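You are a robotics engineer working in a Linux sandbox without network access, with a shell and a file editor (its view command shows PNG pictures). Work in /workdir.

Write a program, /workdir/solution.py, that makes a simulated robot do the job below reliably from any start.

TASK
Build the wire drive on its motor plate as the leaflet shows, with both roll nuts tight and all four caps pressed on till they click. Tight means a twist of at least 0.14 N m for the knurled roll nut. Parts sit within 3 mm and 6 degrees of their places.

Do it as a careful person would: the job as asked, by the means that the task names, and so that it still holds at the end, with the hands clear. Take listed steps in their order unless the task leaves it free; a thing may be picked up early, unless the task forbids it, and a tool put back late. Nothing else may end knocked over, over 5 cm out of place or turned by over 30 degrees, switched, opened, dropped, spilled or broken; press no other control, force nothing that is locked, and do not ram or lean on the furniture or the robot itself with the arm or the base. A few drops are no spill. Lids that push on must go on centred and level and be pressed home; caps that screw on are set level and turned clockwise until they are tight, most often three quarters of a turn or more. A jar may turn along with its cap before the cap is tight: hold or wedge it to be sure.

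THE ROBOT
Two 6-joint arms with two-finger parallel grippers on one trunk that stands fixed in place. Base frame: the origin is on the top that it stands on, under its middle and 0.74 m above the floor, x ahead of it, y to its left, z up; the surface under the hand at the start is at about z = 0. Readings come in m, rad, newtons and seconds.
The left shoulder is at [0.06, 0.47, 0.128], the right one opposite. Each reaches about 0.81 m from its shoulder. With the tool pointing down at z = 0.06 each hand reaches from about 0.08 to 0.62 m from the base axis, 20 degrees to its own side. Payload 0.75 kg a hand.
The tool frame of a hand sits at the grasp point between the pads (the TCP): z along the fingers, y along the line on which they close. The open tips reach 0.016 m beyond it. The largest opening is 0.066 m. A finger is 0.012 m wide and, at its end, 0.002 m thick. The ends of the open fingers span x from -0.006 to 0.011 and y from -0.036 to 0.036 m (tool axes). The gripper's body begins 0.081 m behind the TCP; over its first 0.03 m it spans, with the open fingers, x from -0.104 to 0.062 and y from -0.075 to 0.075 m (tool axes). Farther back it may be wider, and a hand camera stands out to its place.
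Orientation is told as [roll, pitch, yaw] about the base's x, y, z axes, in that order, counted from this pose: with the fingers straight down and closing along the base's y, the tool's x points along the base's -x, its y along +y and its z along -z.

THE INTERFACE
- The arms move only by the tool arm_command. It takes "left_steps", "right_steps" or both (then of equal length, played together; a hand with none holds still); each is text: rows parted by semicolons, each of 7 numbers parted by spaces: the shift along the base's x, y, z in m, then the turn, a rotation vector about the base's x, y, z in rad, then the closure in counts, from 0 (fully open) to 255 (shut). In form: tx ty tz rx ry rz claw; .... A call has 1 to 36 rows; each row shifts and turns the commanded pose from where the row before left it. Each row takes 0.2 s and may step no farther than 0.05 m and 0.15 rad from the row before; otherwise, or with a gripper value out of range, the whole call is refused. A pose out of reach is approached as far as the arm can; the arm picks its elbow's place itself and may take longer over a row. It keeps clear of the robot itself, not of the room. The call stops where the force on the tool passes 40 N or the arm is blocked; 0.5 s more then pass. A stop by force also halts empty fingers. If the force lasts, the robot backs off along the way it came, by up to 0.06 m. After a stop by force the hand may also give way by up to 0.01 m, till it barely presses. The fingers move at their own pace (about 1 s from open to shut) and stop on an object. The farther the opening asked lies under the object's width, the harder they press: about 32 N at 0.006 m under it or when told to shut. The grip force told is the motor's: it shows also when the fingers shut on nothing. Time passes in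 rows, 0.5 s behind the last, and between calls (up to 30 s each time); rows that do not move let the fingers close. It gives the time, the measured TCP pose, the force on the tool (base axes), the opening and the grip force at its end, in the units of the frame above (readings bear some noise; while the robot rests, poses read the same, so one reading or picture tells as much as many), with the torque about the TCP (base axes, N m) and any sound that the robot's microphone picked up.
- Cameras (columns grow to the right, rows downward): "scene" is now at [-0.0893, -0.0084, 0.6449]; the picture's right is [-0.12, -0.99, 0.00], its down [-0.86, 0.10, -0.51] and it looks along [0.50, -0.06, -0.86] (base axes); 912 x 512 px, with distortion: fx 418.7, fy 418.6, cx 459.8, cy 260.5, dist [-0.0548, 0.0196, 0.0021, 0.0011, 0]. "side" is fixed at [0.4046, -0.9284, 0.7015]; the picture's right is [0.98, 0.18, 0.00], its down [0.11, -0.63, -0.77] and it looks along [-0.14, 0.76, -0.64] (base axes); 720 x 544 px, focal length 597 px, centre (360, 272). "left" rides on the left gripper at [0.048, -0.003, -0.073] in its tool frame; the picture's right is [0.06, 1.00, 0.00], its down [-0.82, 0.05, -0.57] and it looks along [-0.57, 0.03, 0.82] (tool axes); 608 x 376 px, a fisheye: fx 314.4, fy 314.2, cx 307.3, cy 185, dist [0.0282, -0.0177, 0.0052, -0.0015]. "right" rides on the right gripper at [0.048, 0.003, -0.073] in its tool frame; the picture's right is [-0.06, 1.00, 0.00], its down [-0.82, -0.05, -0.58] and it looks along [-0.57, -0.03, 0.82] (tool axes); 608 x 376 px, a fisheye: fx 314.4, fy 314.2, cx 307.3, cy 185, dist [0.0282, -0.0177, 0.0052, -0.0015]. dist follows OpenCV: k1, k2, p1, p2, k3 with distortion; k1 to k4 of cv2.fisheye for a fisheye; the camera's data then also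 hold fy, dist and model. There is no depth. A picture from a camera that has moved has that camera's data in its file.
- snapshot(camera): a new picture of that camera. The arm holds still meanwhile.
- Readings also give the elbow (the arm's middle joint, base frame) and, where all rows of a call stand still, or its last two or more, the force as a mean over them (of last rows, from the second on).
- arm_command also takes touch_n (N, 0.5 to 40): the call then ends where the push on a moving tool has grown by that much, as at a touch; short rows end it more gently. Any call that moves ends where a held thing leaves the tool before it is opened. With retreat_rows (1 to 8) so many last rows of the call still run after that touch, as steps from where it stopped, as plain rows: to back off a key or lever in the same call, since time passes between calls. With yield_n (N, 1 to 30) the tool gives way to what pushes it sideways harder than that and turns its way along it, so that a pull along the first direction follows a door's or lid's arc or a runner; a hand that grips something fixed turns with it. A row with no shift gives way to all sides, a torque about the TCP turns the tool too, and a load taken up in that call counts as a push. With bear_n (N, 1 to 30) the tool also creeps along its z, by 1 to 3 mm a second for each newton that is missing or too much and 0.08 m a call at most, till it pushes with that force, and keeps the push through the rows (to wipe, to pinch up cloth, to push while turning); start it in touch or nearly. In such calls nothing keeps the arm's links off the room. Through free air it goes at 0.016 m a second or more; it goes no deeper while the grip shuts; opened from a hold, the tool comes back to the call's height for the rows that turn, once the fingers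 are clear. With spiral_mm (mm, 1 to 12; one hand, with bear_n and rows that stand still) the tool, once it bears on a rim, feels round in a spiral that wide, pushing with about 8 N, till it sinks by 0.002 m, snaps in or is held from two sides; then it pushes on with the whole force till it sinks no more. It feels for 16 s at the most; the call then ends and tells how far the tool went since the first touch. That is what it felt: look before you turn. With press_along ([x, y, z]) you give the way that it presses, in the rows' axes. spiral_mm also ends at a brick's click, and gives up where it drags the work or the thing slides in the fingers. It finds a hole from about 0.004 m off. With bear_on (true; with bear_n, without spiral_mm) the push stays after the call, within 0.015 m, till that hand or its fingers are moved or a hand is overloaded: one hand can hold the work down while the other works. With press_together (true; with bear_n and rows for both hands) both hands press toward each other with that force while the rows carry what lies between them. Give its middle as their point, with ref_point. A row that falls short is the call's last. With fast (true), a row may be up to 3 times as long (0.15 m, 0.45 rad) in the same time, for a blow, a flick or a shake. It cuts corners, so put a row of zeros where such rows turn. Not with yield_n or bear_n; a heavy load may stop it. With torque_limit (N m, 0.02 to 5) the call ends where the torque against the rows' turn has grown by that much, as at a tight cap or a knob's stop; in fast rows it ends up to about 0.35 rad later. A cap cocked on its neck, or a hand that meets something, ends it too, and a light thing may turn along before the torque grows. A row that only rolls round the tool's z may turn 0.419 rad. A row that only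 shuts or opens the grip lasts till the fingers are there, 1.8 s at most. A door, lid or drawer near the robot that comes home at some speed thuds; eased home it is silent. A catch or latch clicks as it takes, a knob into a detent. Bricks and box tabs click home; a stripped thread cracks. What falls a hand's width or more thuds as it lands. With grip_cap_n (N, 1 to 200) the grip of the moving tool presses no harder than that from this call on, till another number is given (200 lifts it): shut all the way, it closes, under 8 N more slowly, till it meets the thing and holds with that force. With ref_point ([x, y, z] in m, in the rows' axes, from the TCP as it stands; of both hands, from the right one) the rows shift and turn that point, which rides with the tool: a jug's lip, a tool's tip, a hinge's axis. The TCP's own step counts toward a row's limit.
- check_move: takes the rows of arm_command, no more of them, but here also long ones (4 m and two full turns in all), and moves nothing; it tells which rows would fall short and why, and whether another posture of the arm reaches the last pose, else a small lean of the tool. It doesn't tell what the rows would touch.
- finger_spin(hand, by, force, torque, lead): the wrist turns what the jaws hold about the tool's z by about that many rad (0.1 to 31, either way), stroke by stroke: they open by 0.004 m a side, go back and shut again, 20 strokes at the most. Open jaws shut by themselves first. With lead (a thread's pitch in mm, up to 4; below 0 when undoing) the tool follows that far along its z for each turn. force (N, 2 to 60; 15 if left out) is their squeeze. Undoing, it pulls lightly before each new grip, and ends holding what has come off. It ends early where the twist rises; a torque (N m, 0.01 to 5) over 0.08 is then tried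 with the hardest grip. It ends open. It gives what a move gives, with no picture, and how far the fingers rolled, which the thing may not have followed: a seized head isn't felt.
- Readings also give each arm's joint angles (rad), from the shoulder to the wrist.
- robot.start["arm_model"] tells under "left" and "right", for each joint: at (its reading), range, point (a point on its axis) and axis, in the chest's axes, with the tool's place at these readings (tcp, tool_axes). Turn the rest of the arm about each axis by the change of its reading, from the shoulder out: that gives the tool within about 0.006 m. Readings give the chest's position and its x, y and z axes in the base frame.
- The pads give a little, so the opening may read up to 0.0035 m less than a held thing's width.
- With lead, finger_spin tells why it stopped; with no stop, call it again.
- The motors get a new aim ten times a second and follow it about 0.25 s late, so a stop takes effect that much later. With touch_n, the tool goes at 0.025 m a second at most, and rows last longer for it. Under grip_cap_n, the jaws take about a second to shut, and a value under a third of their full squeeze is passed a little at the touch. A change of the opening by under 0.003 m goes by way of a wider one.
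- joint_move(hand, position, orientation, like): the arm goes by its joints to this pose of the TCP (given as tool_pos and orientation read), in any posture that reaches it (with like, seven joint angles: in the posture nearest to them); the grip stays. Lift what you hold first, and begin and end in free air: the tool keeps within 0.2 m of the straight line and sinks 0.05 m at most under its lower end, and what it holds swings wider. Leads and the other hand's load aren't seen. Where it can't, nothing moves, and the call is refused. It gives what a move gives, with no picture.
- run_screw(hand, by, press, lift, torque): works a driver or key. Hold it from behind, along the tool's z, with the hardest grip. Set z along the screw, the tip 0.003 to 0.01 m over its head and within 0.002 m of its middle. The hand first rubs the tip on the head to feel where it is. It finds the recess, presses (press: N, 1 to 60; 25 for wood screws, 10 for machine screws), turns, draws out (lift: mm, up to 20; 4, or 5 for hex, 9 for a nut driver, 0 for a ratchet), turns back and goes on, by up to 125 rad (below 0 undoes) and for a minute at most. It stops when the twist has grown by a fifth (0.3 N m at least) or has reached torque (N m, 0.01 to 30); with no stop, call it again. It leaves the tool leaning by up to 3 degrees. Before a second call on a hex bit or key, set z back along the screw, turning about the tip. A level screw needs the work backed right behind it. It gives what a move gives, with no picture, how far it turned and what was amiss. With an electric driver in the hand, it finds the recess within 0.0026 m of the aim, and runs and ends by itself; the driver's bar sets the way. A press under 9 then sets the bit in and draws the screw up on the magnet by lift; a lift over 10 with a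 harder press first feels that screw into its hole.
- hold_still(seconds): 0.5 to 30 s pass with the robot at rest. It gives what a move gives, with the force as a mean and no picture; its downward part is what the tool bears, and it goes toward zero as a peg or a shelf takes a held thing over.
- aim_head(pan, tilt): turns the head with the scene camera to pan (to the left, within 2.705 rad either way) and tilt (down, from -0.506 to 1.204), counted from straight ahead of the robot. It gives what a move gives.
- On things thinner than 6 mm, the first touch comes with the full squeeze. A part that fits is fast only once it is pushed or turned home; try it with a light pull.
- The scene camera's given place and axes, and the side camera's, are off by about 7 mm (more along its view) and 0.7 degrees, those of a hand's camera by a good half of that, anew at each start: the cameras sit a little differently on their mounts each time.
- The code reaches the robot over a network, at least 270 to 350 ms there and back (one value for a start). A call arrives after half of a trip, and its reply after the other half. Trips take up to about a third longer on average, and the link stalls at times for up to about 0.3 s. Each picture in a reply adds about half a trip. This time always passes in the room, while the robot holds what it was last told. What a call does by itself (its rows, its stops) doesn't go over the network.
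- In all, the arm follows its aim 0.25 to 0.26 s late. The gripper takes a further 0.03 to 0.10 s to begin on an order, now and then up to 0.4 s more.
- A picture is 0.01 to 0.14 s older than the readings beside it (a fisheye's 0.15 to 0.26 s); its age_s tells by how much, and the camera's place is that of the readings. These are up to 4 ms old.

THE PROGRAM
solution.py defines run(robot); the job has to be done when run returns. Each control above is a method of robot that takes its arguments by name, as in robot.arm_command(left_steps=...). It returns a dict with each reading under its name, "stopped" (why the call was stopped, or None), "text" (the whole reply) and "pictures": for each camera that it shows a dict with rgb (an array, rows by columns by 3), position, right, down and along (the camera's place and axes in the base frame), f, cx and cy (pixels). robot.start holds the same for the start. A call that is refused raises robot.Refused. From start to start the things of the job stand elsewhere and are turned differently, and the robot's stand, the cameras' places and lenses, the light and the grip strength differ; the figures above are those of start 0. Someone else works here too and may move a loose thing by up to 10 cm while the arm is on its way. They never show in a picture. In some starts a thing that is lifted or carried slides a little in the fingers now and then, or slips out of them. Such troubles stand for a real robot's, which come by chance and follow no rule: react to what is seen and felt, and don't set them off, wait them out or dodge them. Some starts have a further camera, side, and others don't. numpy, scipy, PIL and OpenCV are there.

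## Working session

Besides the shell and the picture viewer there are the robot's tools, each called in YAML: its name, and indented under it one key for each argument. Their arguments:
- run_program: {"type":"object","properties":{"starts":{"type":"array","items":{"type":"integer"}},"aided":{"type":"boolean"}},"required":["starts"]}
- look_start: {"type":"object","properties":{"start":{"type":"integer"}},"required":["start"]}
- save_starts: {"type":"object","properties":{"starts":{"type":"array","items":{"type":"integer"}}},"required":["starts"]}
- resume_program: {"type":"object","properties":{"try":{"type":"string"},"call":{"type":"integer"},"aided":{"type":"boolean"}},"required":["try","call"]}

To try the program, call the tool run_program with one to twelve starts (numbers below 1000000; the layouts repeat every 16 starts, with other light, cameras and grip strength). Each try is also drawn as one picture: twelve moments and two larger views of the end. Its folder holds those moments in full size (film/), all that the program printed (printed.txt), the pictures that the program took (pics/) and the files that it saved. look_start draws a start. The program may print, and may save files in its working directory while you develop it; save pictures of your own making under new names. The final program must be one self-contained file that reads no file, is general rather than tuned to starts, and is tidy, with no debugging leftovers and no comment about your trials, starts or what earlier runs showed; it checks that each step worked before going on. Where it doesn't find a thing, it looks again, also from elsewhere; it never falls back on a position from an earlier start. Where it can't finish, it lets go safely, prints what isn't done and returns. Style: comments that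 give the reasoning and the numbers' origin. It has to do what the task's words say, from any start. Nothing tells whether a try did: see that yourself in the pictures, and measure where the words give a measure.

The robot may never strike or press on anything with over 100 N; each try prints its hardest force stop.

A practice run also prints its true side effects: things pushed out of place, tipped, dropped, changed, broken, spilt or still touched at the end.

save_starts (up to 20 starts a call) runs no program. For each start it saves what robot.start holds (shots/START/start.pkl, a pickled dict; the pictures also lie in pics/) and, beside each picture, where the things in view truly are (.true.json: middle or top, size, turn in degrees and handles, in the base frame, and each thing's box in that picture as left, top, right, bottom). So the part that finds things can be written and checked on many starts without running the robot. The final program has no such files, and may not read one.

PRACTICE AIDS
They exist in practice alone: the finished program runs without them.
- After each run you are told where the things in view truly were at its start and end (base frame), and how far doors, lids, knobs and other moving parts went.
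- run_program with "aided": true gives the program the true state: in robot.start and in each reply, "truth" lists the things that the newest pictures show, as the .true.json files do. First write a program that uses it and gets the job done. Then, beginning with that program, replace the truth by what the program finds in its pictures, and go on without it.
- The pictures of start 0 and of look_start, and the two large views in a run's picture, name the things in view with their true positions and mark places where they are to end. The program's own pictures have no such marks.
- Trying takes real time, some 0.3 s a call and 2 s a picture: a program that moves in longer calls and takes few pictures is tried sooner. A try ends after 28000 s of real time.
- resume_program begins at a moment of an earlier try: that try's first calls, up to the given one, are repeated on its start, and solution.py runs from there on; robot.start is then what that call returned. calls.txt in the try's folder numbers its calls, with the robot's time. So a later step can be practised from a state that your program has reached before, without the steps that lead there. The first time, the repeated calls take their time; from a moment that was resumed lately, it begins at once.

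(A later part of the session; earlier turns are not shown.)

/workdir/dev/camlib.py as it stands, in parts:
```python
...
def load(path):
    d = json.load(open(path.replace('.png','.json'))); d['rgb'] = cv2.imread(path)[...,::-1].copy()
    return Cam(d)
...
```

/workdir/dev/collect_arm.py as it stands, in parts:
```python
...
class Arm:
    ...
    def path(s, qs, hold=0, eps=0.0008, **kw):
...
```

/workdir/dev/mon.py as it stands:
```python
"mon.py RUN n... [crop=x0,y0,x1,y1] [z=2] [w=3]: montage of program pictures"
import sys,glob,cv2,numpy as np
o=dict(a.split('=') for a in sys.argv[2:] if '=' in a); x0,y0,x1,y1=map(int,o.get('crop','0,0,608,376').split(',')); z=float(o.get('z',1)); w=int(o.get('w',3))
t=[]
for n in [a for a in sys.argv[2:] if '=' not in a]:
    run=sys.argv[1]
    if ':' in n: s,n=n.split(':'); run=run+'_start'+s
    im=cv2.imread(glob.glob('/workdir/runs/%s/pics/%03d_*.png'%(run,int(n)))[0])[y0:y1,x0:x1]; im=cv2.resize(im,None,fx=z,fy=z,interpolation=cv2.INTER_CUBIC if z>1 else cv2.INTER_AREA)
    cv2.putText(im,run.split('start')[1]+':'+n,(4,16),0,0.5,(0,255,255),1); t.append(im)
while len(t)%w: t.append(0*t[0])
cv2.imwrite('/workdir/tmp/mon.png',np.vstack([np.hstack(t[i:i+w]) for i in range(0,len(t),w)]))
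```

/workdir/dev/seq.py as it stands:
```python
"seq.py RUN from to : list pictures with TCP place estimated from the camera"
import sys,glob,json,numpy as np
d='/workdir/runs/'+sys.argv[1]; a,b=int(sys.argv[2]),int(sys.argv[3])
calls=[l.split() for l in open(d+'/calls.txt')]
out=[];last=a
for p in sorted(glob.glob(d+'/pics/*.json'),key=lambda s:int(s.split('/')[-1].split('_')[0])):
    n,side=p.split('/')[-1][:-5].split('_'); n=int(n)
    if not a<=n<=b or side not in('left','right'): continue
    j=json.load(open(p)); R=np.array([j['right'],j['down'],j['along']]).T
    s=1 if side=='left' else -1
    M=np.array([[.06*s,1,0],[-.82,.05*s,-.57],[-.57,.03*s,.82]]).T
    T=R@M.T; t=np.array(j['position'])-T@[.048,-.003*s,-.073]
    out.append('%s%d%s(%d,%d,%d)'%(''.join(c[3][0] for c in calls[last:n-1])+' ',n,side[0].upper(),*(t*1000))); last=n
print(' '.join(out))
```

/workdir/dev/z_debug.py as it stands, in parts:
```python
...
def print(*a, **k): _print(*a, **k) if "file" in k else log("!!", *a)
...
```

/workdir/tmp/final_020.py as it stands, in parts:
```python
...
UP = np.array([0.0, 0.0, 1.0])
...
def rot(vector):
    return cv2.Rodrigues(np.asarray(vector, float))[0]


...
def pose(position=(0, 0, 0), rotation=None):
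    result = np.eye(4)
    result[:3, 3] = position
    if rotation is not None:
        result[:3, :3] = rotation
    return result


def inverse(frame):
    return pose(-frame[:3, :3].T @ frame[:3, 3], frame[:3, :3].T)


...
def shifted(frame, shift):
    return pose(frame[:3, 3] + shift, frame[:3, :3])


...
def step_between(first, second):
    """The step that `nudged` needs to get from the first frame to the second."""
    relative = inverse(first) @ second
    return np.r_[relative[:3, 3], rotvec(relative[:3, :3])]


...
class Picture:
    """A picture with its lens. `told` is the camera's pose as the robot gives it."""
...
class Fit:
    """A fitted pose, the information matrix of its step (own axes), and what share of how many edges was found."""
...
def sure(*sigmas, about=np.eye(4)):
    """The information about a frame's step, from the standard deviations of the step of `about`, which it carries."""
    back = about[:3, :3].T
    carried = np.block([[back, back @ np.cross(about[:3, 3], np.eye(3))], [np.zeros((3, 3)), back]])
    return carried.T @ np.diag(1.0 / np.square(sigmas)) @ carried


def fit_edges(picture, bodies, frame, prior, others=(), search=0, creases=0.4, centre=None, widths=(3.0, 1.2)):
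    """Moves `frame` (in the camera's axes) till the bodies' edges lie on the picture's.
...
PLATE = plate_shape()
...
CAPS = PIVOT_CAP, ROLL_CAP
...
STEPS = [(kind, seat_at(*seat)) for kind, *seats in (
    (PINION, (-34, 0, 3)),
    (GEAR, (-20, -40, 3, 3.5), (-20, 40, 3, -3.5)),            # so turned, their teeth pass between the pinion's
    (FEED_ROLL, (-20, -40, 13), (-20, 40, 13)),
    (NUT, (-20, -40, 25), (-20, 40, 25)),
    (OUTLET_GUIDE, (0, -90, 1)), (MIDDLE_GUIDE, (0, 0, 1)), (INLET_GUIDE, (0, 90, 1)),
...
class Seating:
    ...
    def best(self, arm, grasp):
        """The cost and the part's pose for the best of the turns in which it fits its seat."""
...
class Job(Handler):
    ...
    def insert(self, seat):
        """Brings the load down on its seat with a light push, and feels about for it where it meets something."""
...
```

View /workdir/tmp/mon.png

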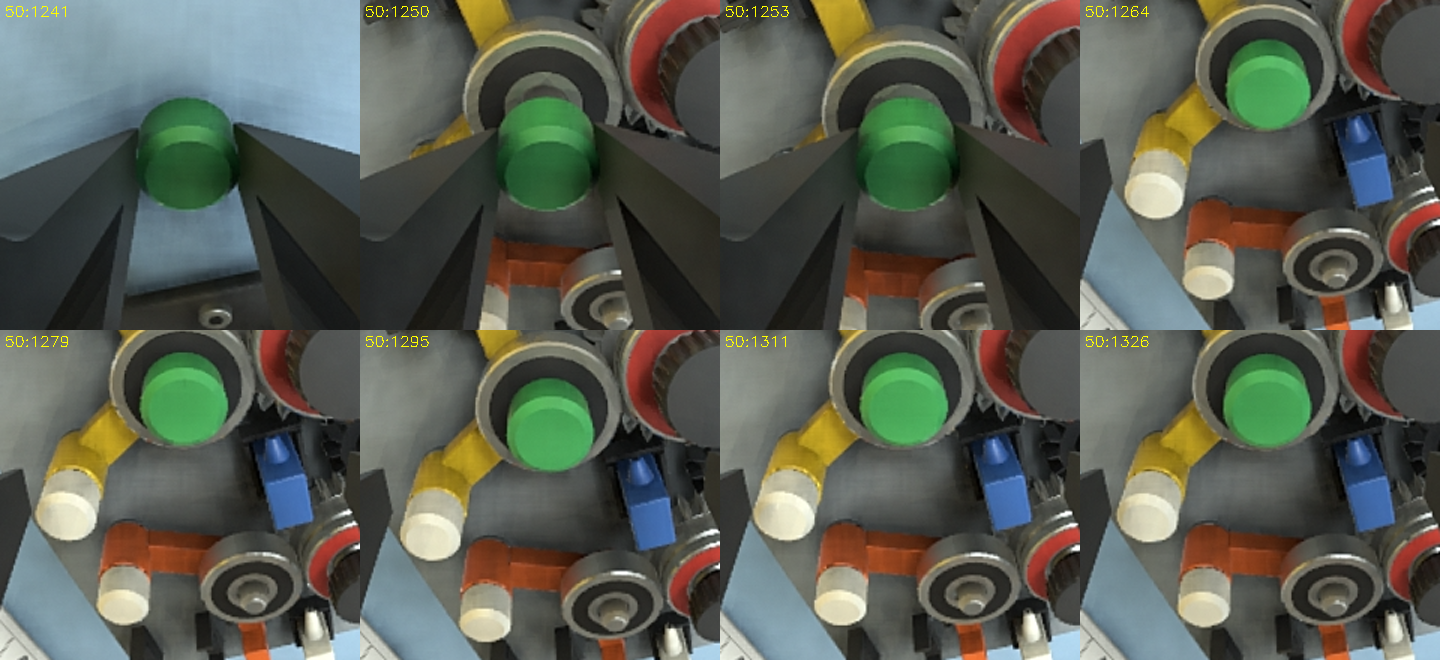

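```bash
cd /workdir && cat dev/state.py | head -40; cat > tmp/h50.py <<'EOF'
import sys,json,glob,cv2; sys.path.insert(0,'/workdir/tmp')
from final_020 import *
np.set_printoptions(suppress=True,precision=2)
def pic(run,n):
    f=glob.glob('/workdir/runs/%s/pics/%03d_*.png'%(run,n))[0]; j=json.load(open(f[:-3]+'json')); j['rgb']=cv2.imread(f)[...,::-1].copy(); return Picture(j)
asm=[(PLATE,np.eye(4))]+[(k.shape,s) for k,s in STEPS[:16]]; kind,seat=STEPS[16]
for n in (1264,1279,1295,1311,1326):
    p=pic('020_start50',n); exp=inverse(p.told)@pose((0.325,0.05,0.069)); pr=sure(.015,.015,.015,.08,.08,.08); best=Fit(exp)
    for t in (0,-.06,.06):
      for tx in (0,-.06,.06):
        r=fit_edges(p,asm,exp@pose(rotation=rot([tx,0,t])),pr,search=60,widths=(8,6,4)); f=fit_edges(p,asm,r.frame,pr,search=6,widths=(5,3,2,1.2)); best=max(best,f,key=lambda f:f.score)
    plate=best.frame; others=[(s,plate@a) for s,a in asm]
    prior = sure(0.0005, 0.0005, 0.004, 0.02, 0.02, 0.001)
    fits=[fit_edges(p,kind.alone,plate@shifted(seat,h*UP),prior,others,search=4) for h in (0,.003,.006)]
    k2,s2=STEPS[14]; r=fit_edges(p,k2.alone,plate@s2,sure(.001,.001,.0002,.005,.005,.001),[o for o in others if o[0] is not k2.shape]+[(kind.shape,fits[0].frame)],search=4)
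    print(n,'plate %.2f'%best.score,[(round(f.score,2),step_between(plate@seat,f.frame)[:3]*1000) for f in fits[:2]],'roll',round(r.score,2),step_between(plate@s2,r.frame)[:3]*1000)
EOF
python3 tmp/h50.py; awk '$1>=1150 && $1<=1235' runs/020_start50/calls.txt | awk '{printf "%s:%s%s ", $1,$2,substr($4,1,1)}'; ls runs/020_start50/pics | sort -n | tail -1
```

```text
from see import *
import l_job as J
from l_job import *
class Upk(pickle.Unpickler):
    def persistent_load(s,k): return None if k=='robot' else KINDS[int(k[1:])] if k[0]=='K' else getattr(J,k[1:])
def state(run,k=None):
    if k is None: k=max(int(f.split('state')[-1][:-4]) for f in glob.glob(f'/workdir/runs/{run}/state*.pkl'))
    j=Upk(open(f'/workdir/runs/{run}/state{k}.pkl','rb')).load()[0]
    if len(j.arms[0].errors)==12:
        for a in j.arms: a.errors=np.r_[a.errors,np.zeros(5)]; a.shunned=[]
        j.calibration.solve()
    if abs(j.bench.leaflet[2,3])<0.03:
        T=load(run)['tape']; n=[i for i,t in enumerate(T) if t[0]=='snapshot' and t[1]['camera']=='scene'][-1]
        P=Picture(dict(T[n][2]['pictures']['scene'],rgb=cv2.imread(picfile(run,n))[...,::-1])); j.bench.leaflet=find_leaflet(P,find_plate(P).frame); j.bench.robot_bodies=Bench(j.arms).robot_bodies
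    B=Bench(j.arms); j.bench.__dict__.update(feet=B.feet,soles=B.soles,robot_bodies=B.robot_bodies); j.bench.__dict__.setdefault("strays",{}); return j
def view(run,n,job):
    T=load(run)['tape']; s=T[n][1]['camera']; m=n
    while isinstance(T[m][2],str) or s+'_joint angles' not in T[m][2]: m-=1
    v=View.__new__(View); v.arm=job.arms[s=='right']; v.arm.sounds=[]; v.arm.take(T[m][2]); v.angles=v.arm.angles; v.width=v.arm.width
    v.picture=Picture(dict(T[n][2]['pictures'][s],rgb=cv2.imread(picfile(run,n))[...,::-1])); v.n=n; v.picture.n=n; return v
def truth(run,n):
    t=load(run)['tape'][n][2].get('truth') or []; return [u for u in (t['things'] if isinstance(t,dict) else t) if 'centre' in u]
def crop(v,p,r,size=250,fit=None):
    X=apply(inverse(v.camera),p); c=v.picture.project(X); k=size/(2*r*v.picture.focal[0]/np.linalg.norm(X))
    M=np.array([[-k,0,size/2+k*c[0]],[0,-k,size/2+k*c[1]]]); im=cv2.warpAffine(gam(v.picture.rgb[...,::-1]),M,(size,size),flags=cv2.INTER_CUBIC)
    if fit is not None and hasattr(fit,'outline'):
        for q,ok in zip(v.picture.project(apply(fit.frame,fit.outline.points)),fit.found>0.4): cv2.circle(im,tuple(int(a) for a in np.rint((M[:,:2]@q+M[:,2])*16)),10,(0,255,0) if ok else (255,0,255),-1,cv2.LINE_AA,4)
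    return im
def label(im,t,y=12): cv2.putText(im,t,(3,y),0,0.4,(0,0,0),2); cv2.putText(im,t,(3,y),0,0.4,(0,255,255)); return im
import builtins
builtins.log=lambda *a,**k:None; builtins.show=lambda *a,**k:None; builtins.tell_held=lambda *a:None
1264 plate 0.59 [(np.float64(0.9), array([ 0.24, -0.13,  1.74])), (np.float64(0.9), array([ 0.23, -0.17,  1.83]))] roll 0.81 [ 0.15 -0.02  0.03]
1279 plate 0.59 [(np.float64(0.87), array([-0.06, -0.28,  1.35])), (np.float64(0.87), array([-0.06, -0.31,  1.44]))] roll 0.79 [-0.08 -0.27  0.04]
1295 plate 0.59 [(np.float64(0.88), array([ 0.19, -0.02,  1.74])), (np.float64(0.88), array([ 0.19, -0.05,  1.84]))] roll 0.81 [-0.06  0.03  0.01]
1311 plate 0.59 [(np.float64(0.87), array([-0.14, -0.14,  1.44])), (np.float64(0.87), array([-0.14, -0.15,  1.51]))] roll 0.81 [-0.15 -0.09  0.05]
1326 plate 0.59 [(np.float64(0.89), array([-0.14, -0.16,  1.36])), (np.float64(0.89), array([-0.15, -0.19,  1.44]))] roll 0.79 [-0.15 -0.21  0.08]
1150:1906.1j 1151:1907.1j 1152:1908.2j 1153:1909.2j 1154:1910.2j 1155:1911.2j 1156:1912.2j 1157:1913.4a 1158:1914.6a 1159:1915.7j 1160:1916.9a 1161:1917.2s 1162:1923.3a 1163:1924.4j 1164:1928.4a 1165:1929.5j 1166:1929.8s 1167:1931.2c 1168:1932.4a 1169:1933.4j 1170:1934.4a 1171:1935.4j 1172:1935.8s 1173:1937.2j 1174:1938.2j 1175:1939.6a 1176:1939.9s 1177:1941.3a 1178:1942.4j 1179:1945.8a 1180:1946.9j 1181:1947.2s 1182:1948.7c 1183:1949.7j 1184:1950.7j 1185:1951.0s 1186:1953.2j 1187:1954.2j 1188:1954.5s 1189:1956.6j 1190:1957.6j 1191:1958.7j 1192:1959.9j 1193:1961.0j 1194:1962.0j 1195:1963.2a 1196:1964.4a 1197:1965.5j 1198:1966.9a 1199:1967.2s 1200:1970.0a 1201:1971.0j 1202:1972.0j 1203:1973.0j 1204:1974.0j 1205:1975.1j 1206:1976.1j 1207:1977.1j 1208:1978.1j 1209:1979.1j 1210:1980.2j 1211:1981.4a 1212:1982.4j 1213:1984.2a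 1214:1984.6s 1215:1987.1a 1216:1988.2j 1217:1989.2j 1218:1990.3j 1219:1991.3j 1220:1992.3j 1221:1993.3j 1222:1994.3j 1223:1995.3j 1224:1996.4j 1225:1997.9j 1226:1998.9j 1227:2000.5a 1228:2001.6j 1229:2003.4a 1230:2003.7s 1231:2006.3a 1232:2007.4j 1233:2008.4j 1234:2009.5j 1235:2010.5j 1433_left.png
```

```bash
cd /workdir && cat > dev/caps.py <<'EOF'
"caps.py RUN [npics]: heights of the 4 caps and 2 nuts in the last pictures over the plate (no calibration needed)"
import sys,json,glob,cv2; sys.path.insert(0,'/workdir/tmp')
from final_020 import *
np.set_printoptions(suppress=True,precision=2)
PL={0:(.275,-.1),1:(.325,.15),2:(.325,.05),3:(.275,0),4:(.325,-.05),5:(.175,-.15),6:(.325,-.15),9:(.325,-.15),10:(.275,-.1),12:(.275,-.15),13:(.275,0),14:(.325,-.05)}
def pic(f):
    j=json.load(open(f[:-3]+'json')); j['rgb']=cv2.imread(f)[...,::-1].copy(); return Picture(j)
def plate_in(p,xy,asm):
    exp=inverse(p.told)@pose((*xy,0.069)); pr=sure(.015,.015,.015,.08,.08,.08); best=Fit(exp)
    for t,tx in ((0,0),(-.07,0),(.07,0),(0,-.07),(0,.07),(.14,0),(-.14,0)):
        r=fit_edges(p,asm,exp@pose(rotation=rot([tx,0,t])),pr,search=60,widths=(8,6,4)); f=fit_edges(p,asm,r.frame,pr,search=6,widths=(5,3,2,1.2)); best=max(best,f,key=lambda f:f.score)
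        if best.score>.55: break
    return best
if __name__=='__main__':
  for run in sys.argv[2:]:
    xy=PL[int(run.split('start')[1])%16]; fs=sorted(glob.glob('/workdir/runs/%s/pics/*.png'%run),key=lambda s:int(s.split('/')[-1].split('_')[0]))[::-1]; k=0
    for f in fs:
        p=pic(f)
        if np.linalg.norm(p.told[:2,3]-xy)>0.16 or p.told[2,3]<0.19: continue
        asm=[(PLATE,np.eye(4))]+[(k_.shape,s) for k_,s in STEPS[:16] if k_ not in CAPS]; b=plate_in(p,xy,asm); o=[]
        for i in (5,6,12,13,16,17):
            kind,seat=STEPS[i]; others=[(s,b.frame@a) for s,a in asm if a is not seat]
            ft=fit_edges(p,kind.alone,b.frame@seat,sure(0.0005,0.0005,0.004,0.02,0.02,0.001),others,search=4)
            o.append('%5.1f(%.2f)'%(step_between(b.frame@seat,ft.frame)[2]*1000,ft.score) if ft.score>.6 and ft.count>30 else '     -     ')
        print(run,f.split('/')[-1],'%.2f'%b.score,*o); k+=1
        if k>=int(sys.argv[1]): break
EOF
python3 dev/caps.py 9 020_start50; python3 dev/caps.py 5 020_start51
```

```text
020_start50 1433_left.png 0.46      -           -        0.3(0.83)   0.6(0.71)   1.3(0.76)   1.0(0.97)
020_start50 1418_left.png 0.40      -           -        0.3(0.79)   0.6(0.80)   1.7(0.83)   1.4(0.95)
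020_start50 1398_right.png 0.49      -           -        0.1(0.73)   0.1(0.92)      -           -     
020_start50 1382_right.png 0.41      -           -        0.1(0.91)   0.0(0.89)      -           -     
020_start50 1362_left.png 0.53   0.2(0.88)      -           -           -        1.0(0.73)   0.4(0.91)
020_start50 1353_left.png 0.32      -           -           -           -        0.9(0.76)      -     
020_start50 1350_left.png 0.33      -           -           -           -        1.0(0.62)      -     
020_start50 1346_left.png 0.34      -           -           -        0.6(0.81)      -           -     
020_start50 1326_right.png 0.54   0.6(0.79)      -       -0.0(0.89)  -0.0(0.92)   1.3(0.89)      -     
020_start51 1303_left.png 0.46      -           -        0.2(0.85)   0.4(0.86)   0.4(0.82)   1.4(0.94)
020_start51 1288_left.png 0.39      -           -        0.2(0.83)   0.5(0.84)   0.4(0.82)   1.5(0.92)
020_start51 1257_left.png 0.46      -           -        0.4(0.84)   0.6(0.79)   0.4(0.82)   2.0(0.86)
020_start51 1253_left.png 0.38      -           -        0.2(0.83)   0.5(0.85)   0.4(0.79)   1.6(0.93)
020_start51 1233_right.png 0.38   1.5(0.80)      -           -       -1.5(0.90)  -0.6(0.81)      -     
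```

```bash
cd /workdir && awk '$1>=1230 && $1<=1300' runs/020_start50/calls.txt | awk '{printf "%s:%s%s ", $1,$2,substr($4,1,1)}'; echo; for d in runs/018_start* runs/015_start*; do grep -E "snap|pop|seated (pivot|roll) cap|push|## (pivot|roll) cap" $d/full.txt | sed -E 's/\[[0-9]+\] +//; s/.*heard: /H:/; s/## (pivot|roll).*/\n/; s/see seated \w+ cap [0-9.]+ [0-9]+ \[ *[-0-9.]+ +[-0-9.]+ +([-0-9.]+).*/h=\1/; s/push ([0-9]+).*/p\1/' | tr '\n' ' ' | sed 's/   */ | /g'; echo " <- ${d##*/}"; done
```

```text
1230:2003.7s 1231:2006.3a 1232:2007.4j 1233:2008.4j 1234:2009.5j 1235:2010.5j 1236:2011.6j 1237:2012.6j 1238:2013.6j 1239:2014.6j 1240:2015.6j 1241:2016.7j 1242:2017.9a 1243:2018.9j 1244:2020.8a 1245:2021.0s 1246:2023.7a 1247:2024.7j 1248:2025.8j 1249:2026.8j 1250:2027.8j 1251:2028.8j 1252:2029.9j 1253:2031.0j 1254:2032.0j 1255:2033.0j 1256:2034.0j 1257:2035.2a 1258:2036.3j 1259:2038.1a 1260:2038.4s 1261:2044.2a 1262:2045.3j 1263:2047.9a 1264:2049.0j 1265:2049.3s 1266:2051.0c 1267:2052.2a 1268:2053.3j 1269:2054.3a 1270:2055.3j 1271:2055.6s 1272:2057.1j 1273:2058.2j 1274:2059.6a 1275:2059.9s 1276:2061.3a 1277:2062.4j 1278:2066.8a 1279:2067.9j 1280:2068.2s 1281:2069.6c 1282:2070.6j 1283:2071.6j 1284:2071.9s 1285:2074.1j 1286:2075.2j 1287:2075.5s 1288:2077.5j 1289:2078.5j 1290:2079.6j 1291:2080.6j 1292:2081.8a 1293:2083.0a 1294:2084.0j 1295:2085.6a 1296:2085.9s 1297:2092.5a 1298:2093.6j 1299:2096.2a 1300:2097.3j 
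 | H:snap h=-0.4 | H:snap h=-0.2 | H:snap h=0.5 | H:snap h=0.6  <- 018_start1
 | H:snap h=0.7 | H:snap h=0.5 | H:snap h=0.5 | H:snap h=1.  <- 018_start16
 | H:snap h=0.1 | H:snap h=-0.2 | H:snap h=1. | H:snap h=0.5  <- 018_start2
 | H:snap h=0.4 | H:snap h=0.5 | H:snap h=0.2 | H:snap h=0.6  <- 018_start21
 | H:snap h=-0.1 | H:snap h=-0. | H:snap h=0.5 | H:snap h=0.4  <- 018_start22
 | H:snap h=-0.1 | H:snap h=0.2 | H:snap h=0.5 | H:snap h=1.3 p6 p10 p14 p18 p22 h=0.6  <- 018_start23
 | H:snap h=1.3 p6 p10 p14 p18 p22 h=1.7 p6 p10 p14 p18 p22 h=1.4 | H:snap h=0.1 | H:snap h=0.5 | H:snap h=0.6  <- 018_start24
 | H:snap h=0.1 | H:snap h=0.2 | h=1.4 H:snap h=0.7 | H:snap h=0.8  <- 018_start27
 |  <- 018_start29
 | H:snap h=-0.2 | H:snap h=0.3 | h=2.2 H:snap p6 h=0.9 | H:snap h=0.8  <- 018_start3
 | h=1.2 p6 H:snap p10 h=0.1 | H:snap h=-0.3 | H:snap h=0.2 | h=1.7 H:snap h=0.7  <- 018_start31
 | H:snap h=0.5 | H:snap h=0. | H:snap h=0.4  <- 018_start4
 | H:snap h=-0.1 | H:snap h=-0.3 | H:snap h=1.2 | H:snap h=0.5  <- 015_start1
 | H:snap h=-0.1 | H:snap h=2. | H:snap h=0.1 | H:snap h=0.1  <- 015_start10
 | H:snap h=0.2 | H:snap h=1.9 | H:snap h=0.2 | h=1.7  <- 015_start11
 | H:snap h=0.6 | H:snap h=-0.1 | H:snap h=0.1 | H:snap h=0.6  <- 015_start12
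 | H:snap h=-0.1 | H:snap h=0.3 | H:snap h=0.8  <- 015_start13
 | H:snap h=0.4 | H:snap h=0.6 | H:snap h=0.4 | H:snap h=0.9  <- 015_start14
 | h=1.4 | H:snap h=-0.5 | H:snap h=0.4 | H:snap h=0.4  <- 015_start15
 | H:snap h=-0. | H:snap h=0.4 | H:snap h=0.4 | H:snap h=0.4  <- 015_start3
 | H:snap h=0.5 | H:snap h=0.1 | H:snap h=0.3 | H:snap h=1.2  <- 015_start4
 | H:snap h=0.2 | h=2.2 | H:snap h=0.4 | H:snap h=1.7  <- 015_start7
 | H:snap h=0.2 | H:snap h=0.2 | H:snap h=0.3 | h=1.6  <- 015_start8
 | H:snap h=0.2 | H:snap h=-0. | H:snap h=0.1 | H:snap h=0.6  <- 015_start9
```

```bash
cd /workdir && for s in 015_start10 015_start11 015_start7 018_start24; do echo == $s; grep -E -A32 "## pivot cap.*final" runs/$s/full.txt | grep -E "lower|snap|pop|seated|TRUE|push|over" | cut -c1-150; done
```

```text
== 015_start10
[1055]   over [ 0.48 -0.35  0.5 ] learnt [-0.   0.   0.1] bias [0. 0. 0.]
[1059]       ~ joint_move heard: snap
[1059]   lower [12.3  8.9  4.7  0.9 -0.8] [ 1.4  2.7 12.1]
[1064]     see seated pivot cap 0.80 90 [-0.2  0.2 -0.1 -1.1  2.   0. ]
[1090]   over [ 1.24 -1.2   0.06] learnt [0.2 0.1 0.1] bias [0. 0. 0.]
[1093]   over [ 0.38 -0.06  0.03] learnt [-0.2 -0.1 -0.1] bias [-0.9  1.1  0.1]
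[1097]   lower [11.9  7.9  7.3  3.4  3.2] [  9.3 -17.2   2.4]
[1099]   lower [ 3.2 -0.1  0.5] [  8.7 -18.1   5.4]
[1109]   lower [ 4.2  3.6  0.9 -0.   0.3] [  8.4 -18.2   7.2]
[1110]       ~ arm_command heard: snap
[1113]     see seated pivot cap 0.85 91 [-0.2  0.   2.  -0.3 -1.3 -0. ]
[1113]    TRUE [0.335, -0.08, 0.102] [0.096, 0.109] yaw 38.0 tilt 0 off [-0.  4.  2.]
== 015_start11
[914]   over [ 0.74 -0.27 -0.23] learnt [0.  0.1 0.1] bias [0. 0. 0.]
[917]   over [0.34 0.29 0.43] learnt [-0.   0.  -0.1] bias [-0.6  0.3  0.3]
[921]       ~ joint_move heard: snap
[921]   lower [12.5  8.   4.9  1.3 -0.8] [ 1.8  5.7 13.2]
[926]     see seated pivot cap 0.82 91 [-0.2 -0.2  0.2 -4.1 -1.  -0. ]
[952]   over [-0.03 -0.85 -2.31] learnt [0. 0. 0.] bias [0. 0. 0.]
[955]   over [0.29 0.   1.66] learnt [-0.1  0.1 -0.3] bias [0.  0.7 2. ]
[960]   lower [15.1  9.9  4.6  0.3 -0.3 -0.3] [ 12.4 -20.2   6.2]
[970]   lower [ 3.7 -0.7 -0.   0.4  0.1] [ 13.2 -18.8   9. ]
[971]       ~ arm_command heard: snap
[974]     see seated pivot cap 0.89 90 [ 0.2 -0.   1.9 -3.   3.4 -0. ]
[974]    TRUE [0.385, -0.03, 0.102] [0.096, 0.109] yaw -17.0 tilt 0 off [-0. -8.  2.]
== 015_start7
[1180]   over [-0.17 -0.36  0.39] learnt [-0. -0. -0.] bias [0. 0. 0.]
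[1184]       ~ joint_move heard: snap
[1184]   lower [12.8  8.9  5.   0.6 -0.3] [ 1.7  3.6 13.7]
[1189]     see seated pivot cap 0.77 90 [-0.1 -0.4  0.2 -2.9  2.2  0. ]
[1215]   over [-0.3  -1.36  0.71] learnt [0.1 0.1 0.1] bias [0. 0. 0.]
[1218]   over [-0.31 -0.33  0.4 ] learnt [-0.1  0.  -0.1] bias [ 0.3  1.2 -0.5]
[1221]   lower [12.3 11.   7.2  6.6] [  8.2 -17.6   2.7]
[1224]   over [ 0.71 -0.32 -2.68] learnt [-0.   0.  -0.2] bias [ 0.5  1.4 -0.8]
[1227]   over [-0.7  -0.53  2.14] learnt [0.1 0.  0. ] bias [-0.2  1.7  1.3]
[1230]   over [-0.45 -0.33  3.29] learnt [-0.1 -0.  -0. ] bias [0.3 2.1 0. ]
[1236]   lower [16.1 10.6  6.6  5.   0.8 -0.7  0.7] [ 4.8 -9.7 10.9]
[1247]   lower [9.1 5.1 2.1 1.  0.6 0.1] [  7.8 -16.2   7.3]
[1257]   lower [ 5.2  4.5  0.3  0.2 -0.   0.4] [  7.1 -18.5   7.7]
[1267]   lower [ 5.3  4.6  1.7  0.3 -0.3  0.1] [  7.7 -16.4   7.1]
[1271]     see seated pivot cap 0.88 91 [-0.   0.1  2.2 -0.3  0.8  0. ]
== 018_start24
[912]   over [-0.44 -0.13 -1.06] learnt [-0.1 -0.   0. ] bias [0. 0. 0.]
[916]       ~ joint_move heard: snap
[916]   lower [10.9  8.2  4.  -0.1 -1.4] [ 3.7  5.8 11.5]
[921]     see seated pivot cap 0.81 64 [-0.   0.1  1.3 -2.8 -2.2  0. ]
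[927]   lower [ 6.4  1.8 -0.6 -1.8] [ 5.   7.4 14. ]
[928]   push 6 [ 0.1  0.3 -0.8] [-7.4 -9.9 10.2]
[929]   push 10 [ 0.1  0.3 -1. ] [-4.5 -6.7 16.1]
[930]   push 14 [-0.6  0.3 -0.9] [-3.3 -4.6 18.4]
[931]   push 18 [ 0.1  0.2 -2. ] [ 0.7  2.  25.6]
[932]   push 22 [ 0.1  0.3 -1.8] [ 3.6  7.2 31.9]
[936]     see seated pivot cap 0.82 64 [-0.   0.2  1.7 -1.1 -1.3  0. ]
[942]   lower [ 5.5  2.1 -1.  -1.4] [ 4.8  6.7 14.5]
[943]   push 6 [ 0.4 -0.4 -1.4] [-6.7 -8.9  9.6]
[944]   push 10 [-0.4  0.3 -1.4] [-6.5 -9.2 14.3]
[945]   push 14 [-0.4  0.4 -0.9] [-3.9 -4.3 19.2]
[946]   push 18 [-0.1 -0.  -1.9] [-1.2  0.  24.1]
[947]   push 22 [ 0.   0.2 -2. ] [ 6.5  9.1 33.4]
[977]   over [ 0.05 -1.61  1.04] learnt [-0.1 -0.   0. ] bias [0. 0. 0.]
[980]   over [ 0.2   0.03 -0.93] learnt [ 0.1  0.1 -0.1] bias [-0.2  1.3 -0.9]
[984]   lower [11.5  7.8  4.6  0.5 -0.1] [ 2.9 -6.9 12.7]
[985]       ~ arm_command heard: snap
[989]     see seated pivot cap 0.83 72 [-0.4  0.   0.1 -1.4 -1.2  0. ]
[989]    TRUE [0.385, -0.03, 0.101] [0.095, 0.108] yaw -45.0 tilt 0 off [2. 2. 1.]
```

```bash
cd /workdir && grep -c "tensioner has tipped" runs/018_*/full.txt | tr '\n' ' '; echo; for d in runs/018_start{1,16,2,21,22,23,24,27,3,31}; do echo "== ${d##*/}"; sed -n '/## spring/,$p' $d/full.txt | grep -E "##|moved in hand|true held|!!" | cut -c1-110; done | head -90
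```

```text
runs/018_start1/full.txt:1 runs/018_start16/full.txt:0 runs/018_start2/full.txt:0 runs/018_start21/full.txt:0 runs/018_start22/full.txt:1 runs/018_start23/full.txt:0 runs/018_start24/full.txt:0 runs/018_start27/full.txt:0 runs/018_start29/full.txt:0 runs/018_start3/full.txt:0 runs/018_start31/full.txt:0 runs/018_start4/full.txt:0 
== 018_start1
[1600] ## spring tensioner [ 0.282 -0.029]  left cost 5.4 lean 0 final t=2581 real=3407 cpu=433
[1615]     moved in hand 5 [ 0.3  0.1 -0.1  0.   0.2 -0.2]
[1620] !! Setback: the spring tensioner has tipped in the fingers
[1636] ## spring tensioner [0.14 0.09]  left cost 4.2 lean 0 final t=2629 real=3442 cpu=437
[1649]     moved in hand 8 [-0.4  0.1 -0.1 -0.   0.2 -0.1]
[1672] ## spring tensioner [0.328 0.382]  left cost 4.2 lean 0 final t=2673 real=3477 cpu=442
[1685]     moved in hand 7 [-0.3  0.  -0.1 -0.   0.3 -0.3]
[1708] !! The wire drive is built: both nuts are tight and all four caps are pressed home.
== 018_start16
[1288] ## spring tensioner [ 0.24  -0.333]  right cost 4.3 lean 0 final t=2078 real=2870 cpu=295
[1303]     moved in hand 3 [ 0.  -0.  -0.1  0.   0.1 -0.1]
[1329] ## spring tensioner [0.368 0.126]  left cost 5.9 lean 0 final t=2131 real=2916 cpu=300
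[1344]     moved in hand 18 [-0.7  0.  -0.1 -0.   0.1 -0. ]
[1353]     true held [-4. -1. -2.] tilt 0
[1371] !! The wire drive is built: both nuts are tight and all four caps are pressed home.
== 018_start2
[1385] ## spring tensioner [ 0.426 -0.495]  right cost 4.6 lean 0 final t=2375 real=3160 cpu=355
[1400]     moved in hand 1 [ 0.   0.  -0.   0.   0.1  0.2]
[1423] ## spring tensioner [0.519 0.391]  left cost 4.5 lean 0 final t=2425 real=3197 cpu=360
[1438]     moved in hand 7 [-0.4  0.1 -0.  -0.   0.1 -0. ]
[1458] !! The wire drive is built: both nuts are tight and all four caps are pressed home.
== 018_start21
[1163] ## spring tensioner [ 0.184 -0.633]  right cost 4.5 lean 0 final t=1925 real=2774 cpu=272
[1178]     moved in hand 12 [-0.5 -0.1 -0.1  0.   0.1 -0.6]
[1201] ## spring tensioner [0.3   0.325]  left cost 6.5 lean 10 final t=1982 real=2821 cpu=276
[1218]     moved in hand 3 [ 0.2  0.1 -0.  -0.   0.  -0.1]
[1243] !! The wire drive is built: both nuts are tight and all four caps are pressed home.
== 018_start22
[1398] ## spring tensioner [ 0.429 -0.491]  right cost 5.1 lean 0 final t=2177 real=3036 cpu=324
[1412]     moved in hand 2 [ 0.   0.  -0.1 -0.   0.1 -0.4]
[1417]     moved in hand 30 [-0.1  0.  -0.6 -0.   2.3  0.1]
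[1417]     true held [-2. -2. -0.] tilt 3
[1432] ## spring tensioner [0.463 0.186]  left cost 8.6 lean 0 [0.17 0.03] t=2234 real=3079 cpu=328
[1447]     moved in hand 5 [-0.   0.  -0.  -0.   0.2 -1. ]
[1461] ## spring tensioner [0.169 0.03 ]  right cost 4.6 lean 0 final t=2276 real=3110 cpu=331
[1476]     moved in hand 12 [-0.4  0.1 -0.1  0.   0.2 -0.4]
[1479] !! Setback: the right arm stopped: stopped in row 10 (right hand): the held thing left the tool; the co
[1484] ## spring tensioner [0.174 0.06 ]  right cost 4.5 lean 0 final t=2315 real=3136 cpu=333
[1497]     moved in hand 22 [-0.6  0.1 -0.1 -0.   0.2 -0.5]
[1502] !! Setback: the spring tensioner has tipped in the fingers
[1518] ## spring tensioner [ 0.14  -0.089]  right cost 4.2 lean 0 final t=2366 real=3173 cpu=337
[1531]     moved in hand 4 [ 0.  -0.  -0.1  0.   0.2 -0.5]
[1554] !! The wire drive is built: both nuts are tight and all four caps are pressed home.
== 018_start23
[1185] ## spring tensioner [ 0.343 -0.376]  right cost 4.6 lean 0 final t=1922 real=2798 cpu=270
[1200]     moved in hand 5 [-0.1  0.  -0.1 -0.   0.1 -0.6]
[1220] ## spring tensioner [0.401 0.406]  left cost 5.9 lean 10 final t=1973 real=2842 cpu=273
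[1239]     moved in hand 2 [-0.1  0.1 -0.  -0.   0.1  0.3]
[1244]     true held [ 0.  1. -0.] tilt 5
[1248]     true held [0. 1. 1.] tilt 5
[1251]     true held [-1.  1. -1.] tilt 5
[1262] !! The wire drive is built: both nuts are tight and all four caps are pressed home.
== 018_start24
[1145] ## spring tensioner [ 0.433 -0.566]  right cost 4.4 lean 0 final t=1843 real=2615 cpu=245
[1160]     moved in hand 3 [-0.2 -0.  -0.  -0.   0.1 -0.5]
[1162] !! Setback: the right arm stopped: stopped (right hand): the held thing left the tool; the commanded po
[1167] ## spring tensioner [ 0.429 -0.566]  right cost 4.4 lean 0 final t=1879 real=2641 cpu=247
[1180]     moved in hand 1 [ 0.  -0.  -0.   0.   0.1 -0.2]
[1200] ## spring tensioner [0.354 0.234]  left cost 5.1 lean 0 final t=1921 real=2678 cpu=251
[1218]     moved in hand 6 [ 0.   0.1 -0.1 -0.   0.2 -0.5]
[1220] !! Setback: the left arm stopped: stopped (left hand): the held thing left the tool; the commanded pose
[1225] ## spring tensioner [0.354 0.234]  left cost 5.1 lean 0 final t=1963 real=2712 cpu=253
[1238]     moved in hand 3 [ 0.2  0.1 -0.  -0.   0.2  0. ]
[1261] !! The wire drive is built: both nuts are tight and all four caps are pressed home.
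== 018_start27
[1246] ## spring tensioner [ 0.578 -0.511]  right cost 4.5 lean 0 final t=1958 real=2857 cpu=280
[1261]     moved in hand 9 [ 0.5 -0.  -0.  -0.   0.2 -0.7]
[1281] ## spring tensioner [0.455 0.139]  left cost 4.7 lean 0 final t=2008 real=2900 cpu=284
[1296]     moved in hand 5 [-0.1 -0.  -0.1  0.   0.2 -0. ]
[1305]     true held [-0. -8. -2.] tilt 0
[1319] !! The wire drive is built: both nuts are tight and all four caps are pressed home.
== 018_start3
[1326] ## spring tensioner [ 0.124 -0.307]  right cost 5.5 lean 10 final t=2178 real=3105 cpu=391
[1341]     moved in hand 48 [-1.2 -0.  -0.1  0.   0.1  0.5]
[1364] ## spring tensioner [0.314 0.443]  left cost 4.5 lean 0 final t=2230 real=3149 cpu=397
[1379]     moved in hand 4 [-0.2  0.  -0.1 -0.   0.1 -0.4]
[1405] !! The wire drive is built: both nuts are tight and all four caps are pressed home.
== 018_start31
[1211] ## spring tensioner [ 0.325 -0.166]  right cost 6.3 lean 10 final t=1895 real=2816 cpu=291
[1226]     moved in hand 4 [-0.1 -0.1 -0.1  0.   0.1 -0.3]
[1249] ## spring tensioner [0.446 0.506]  left cost 4.6 lean 0 final t=1946 real=2865 cpu=297
[1264]     moved in hand 4 [-0.1  0.  -0.1 -0.   0.2 -0.1]
[1266] !! Setback: the left arm stopped: stopped (left hand): the held thing left the tool; the commanded pose
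[1271] ## spring tensioner [0.453 0.498]  left cost 4.5 lean 0 final t=1983 real=2892 cpu=299
[1284]     moved in hand 18 [-0.7  0.  -0.1 -0.   0.2  0.3]
[1289]     moved in hand 96 [-0.3 -0.  -1.3  0.   4.  -0.2]
[1289]     true held [-0. -2.  1.] tilt 45
[1293]     true held [ 0. -2.  1.] tilt 45
[1304] !! The wire drive is built: both nuts are tight and all four caps are pressed home.
```

```bash
cd /workdir && for s in 42 44 51 54; do n=$(ls runs/020_start$s/pics | sort -n | tail -1 | cut -d_ -f1); echo $s; python3 dev/seq.py 020_start$s $((n-150)) $n | sed -E 's/ [ajsc]* / /g; s/^[ajsc]* //'; done
```

```text
42
1181R(293,-135,143) 1184R(133,44,85) 1190R(136,43,29) 1196R(136,43,19) 1201R(293,-53,141) 1206R(293,-54,126) 1209R(292,-53,125) 1218R(293,-53,142) 1222R(343,-539,87) 1228R(342,-539,31) 1232R(341,-539,20) 1237R(341,-181,129) 1241R(340,-182,158) 1244R(338,-339,45) 1256R(337,-338,87) 1262R(338,-339,32) 1266R(337,-338,21) 1271R(338,-181,129) 1275R(339,-182,111) 1287R(340,-182,126) 1292L(251,413,86) 1298L(250,412,31) 1304L(251,412,21) 1310L(336,-17,127) 1314L(336,-17,109) 1317L(337,-17,110) 1329L(337,-18,124)
44
1379R(300,-109,122) 1382R(299,-108,123) 1391R(300,-108,138) 1394R(225,-503,86) 1400R(225,-500,32) 1404R(223,-500,20) 1409R(343,-235,128) 1413R(343,-236,110) 1425R(344,-235,124) 1430L(308,200,88) 1436L(310,201,32) 1440L(309,203,21) 1445L(135,46,47) 1459R(142,41,82) 1465R(140,41,27) 1469R(142,40,17) 1474R(347,-68,128) 1478R(346,-68,156) 1481R(99,-135,44) 1493R(99,-136,84) 1500R(99,-137,29) 1504R(98,-137,19) 1509R(346,-68,127) 1513R(344,-68,109) 1516R(344,-66,109) 1527R(345,-65,125)
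51
1155L(291,33,126) 1164L(291,33,144) 1179L(292,32,142) 1194L(293,32,144) 1200R(121,-289,88) 1206R(122,-289,33) 1210R(122,-290,22) 1215R(330,-78,132) 1219R(329,-78,114) 1222R(328,-77,114) 1233R(329,-76,129) 1238L(318,444,86) 1244L(318,444,31) 1248L(316,445,20) 1253L(336,78,127) 1257L(337,78,155) 1260L(339,236,46) 1273L(339,237,87) 1279L(338,238,30) 1283L(340,238,22) 1288L(337,79,129) 1292L(338,80,111) 1303L(338,79,126)
54
1343R(391,-235,112) 1346R(392,-236,113) 1349R(391,-235,112) 1360R(391,-235,126) 1365L(465,180,85) 1371L(463,181,30) 1375L(463,181,19) 1380L(170,24,44) 1396R(173,27,83) 1402R(171,28,27) 1406R(171,27,17) 1411R(394,-67,128) 1415R(392,-67,109) 1418R(392,-66,109) 1421R(393,-67,107) 1424R(393,-66,110) 1434R(393,-66,110) 1437R(391,-64,110) 1440R(391,-66,110) 1444R(390,-65,137) 1447R(140,-91,41) 1459R(141,-96,83) 1465R(140,-96,28) 1469R(139,-95,19) 1476R(384,-65,128) 1480R(383,-65,110) 1491R(383,-64,127)
```

```bash
cd /workdir && python3 dev/mon.py 020_start54 1406 1411 1415 1424 1434 1440 1480 1491 crop=170,0,450,300 z=1.25 w=4 && echo ok
```

```text
ok
```

View /workdir/tmp/mon.png

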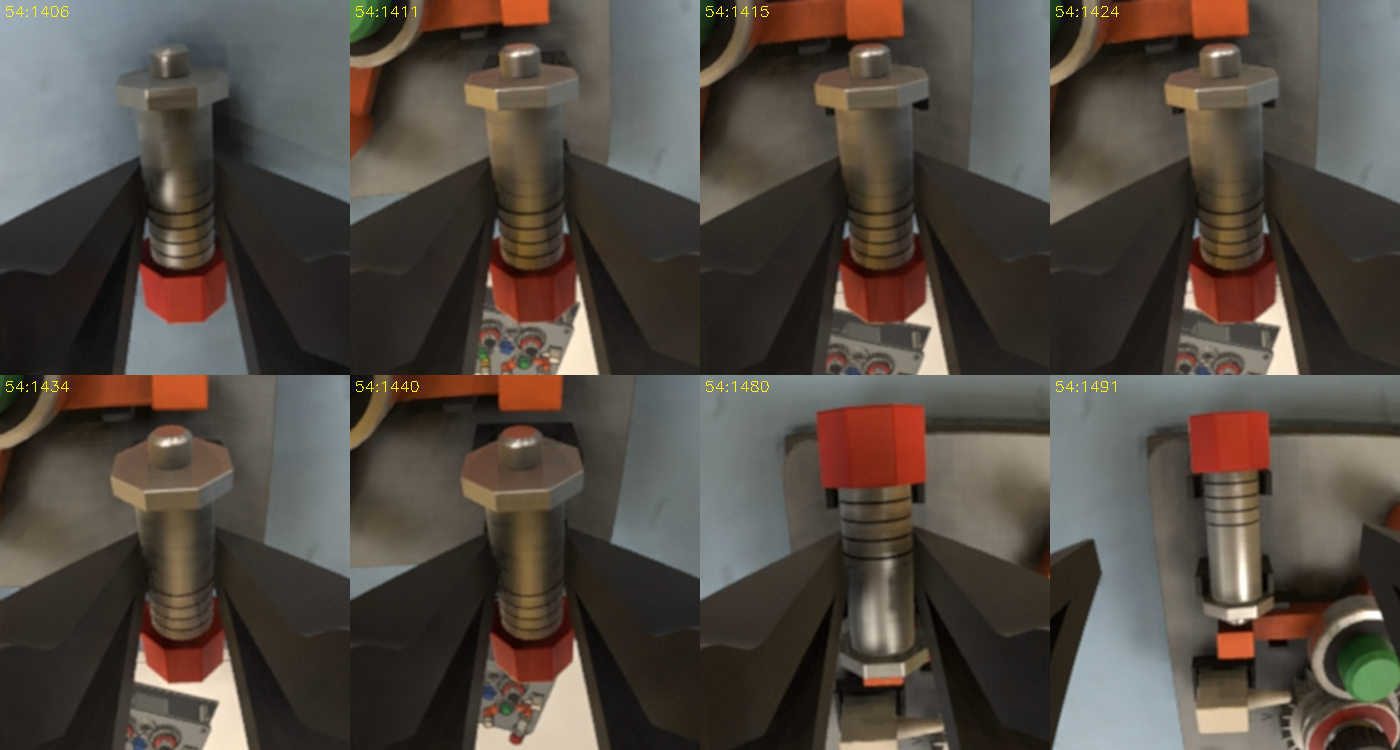

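```bash
cd /workdir && python3 dev/seq.py 020_start41 200 700 | sed -E 's/ [ajsc]* / /g; s/^[ajsc]* //'; echo; python3 dev/seq.py 020_start36 700 1400 | sed -E 's/ [ajsc]* / /g; s/^[ajsc]* //' | grep -oE "[0-9]+R\(-?[0-9]+,-?[0-9]+,[0-9]{1,2}\)" | tr '\n' ' '
```

```text
202R(309,-185,129) 207L(207,255,95) 214L(207,254,40) 218L(207,255,29) 223L(156,25,52) 238R(153,39,92) 245R(156,39,39) 249R(157,37,27) 254R(310,-105,148) 258R(307,-105,130) 261R(308,-104,132) 278R(308,-105,128) 282R(469,-536,86) 288R(467,-534,29) 292R(467,-535,19) 297R(308,-183,134) 302R(308,-185,117) 305R(308,-184,116) 310R(308,-184,117) 322R(309,-184,129) 326R(365,46,85) 332R(364,47,29) 340R(362,47,17) 345R(306,-99,132) 350R(305,-100,161) 353R(139,-78,43) 366R(172,-113,159) 370R(142,-81,85) 376R(142,-82,29) 380R(141,-82,19) 385R(311,-105,134) 389R(308,-103,117) 395R(309,-103,117) 399R(306,-104,116) 402R(307,-104,117) 405R(307,-104,118) 409R(308,-104,145) 412R(139,-82,44) 424R(182,-75,159) 428R(142,-80,85) 434R(143,-80,29) 438R(143,-81,18) 443R(311,-108,134) 447R(310,-108,116) 450R(310,-108,117) 461R(309,-107,117) 464R(307,-106,117) 467R(308,-106,118) 470R(307,-106,117) 474R(307,-107,146) 477R(139,-83,44) 490R(106,-99,160) 493R(145,-80,85) 499R(143,-80,30) 505R(143,-80,19) 510R(304,-102,135) 514R(304,-103,118) 518R(303,-102,117) 521R(304,-103,117) 524R(304,-103,119) 530R(304,-103,118) 536R(305,-102,118) 539R(304,-103,117) 542R(305,-102,118) 548R(302,-103,119) 551R(302,-103,118) 554R(303,-103,118) 558R(303,-102,118) 564R(305,-103,118) 567R(305,-105,116) 571R(305,-106,144) 574R(142,-82,43) 586R(142,-81,84) 592R(143,-81,29) 597R(143,-80,20) 602R(302,-108,135) 606R(302,-108,117) 609R(301,-108,118) 621R(302,-108,131) 624R(179,-186,87) 631R(180,-187,32) 635R(180,-188,22) 640R(302,-187,145) 644R(302,-188,128)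 647R(303,-187,127) 650R(302,-188,128) 653R(302,-188,127) 681R(307,-190,151) 684R(304,-188,144) 696R(303,-189,143)

747R(297,-520,45) 751R(296,-520,34) 774R(387,-399,99) 780R(388,-399,44) 784R(386,-399,33) 855R(182,-394,92) 861R(183,-393,37) 867R(184,-393,26) 952R(344,-328,85) 958R(342,-327,29) 962R(342,-327,20) 1039R(456,-213,85) 1045R(457,-215,29) 1049R(456,-213,20) 1078R(80,60,81) 1082R(87,56,81) 1087R(82,54,80) 1092R(87,60,81) 1098R(85,60,25) 1103R(85,59,15) 1128R(419,-488,85) 1134R(417,-488,29) 1138R(417,-487,20) 1200R(235,-231,86) 1206R(234,-231,30) 1210R(233,-231,20) 1222R(398,-297,46) 1234R(398,-296,86) 1240R(398,-296,31) 1244R(399,-296,21) 
```

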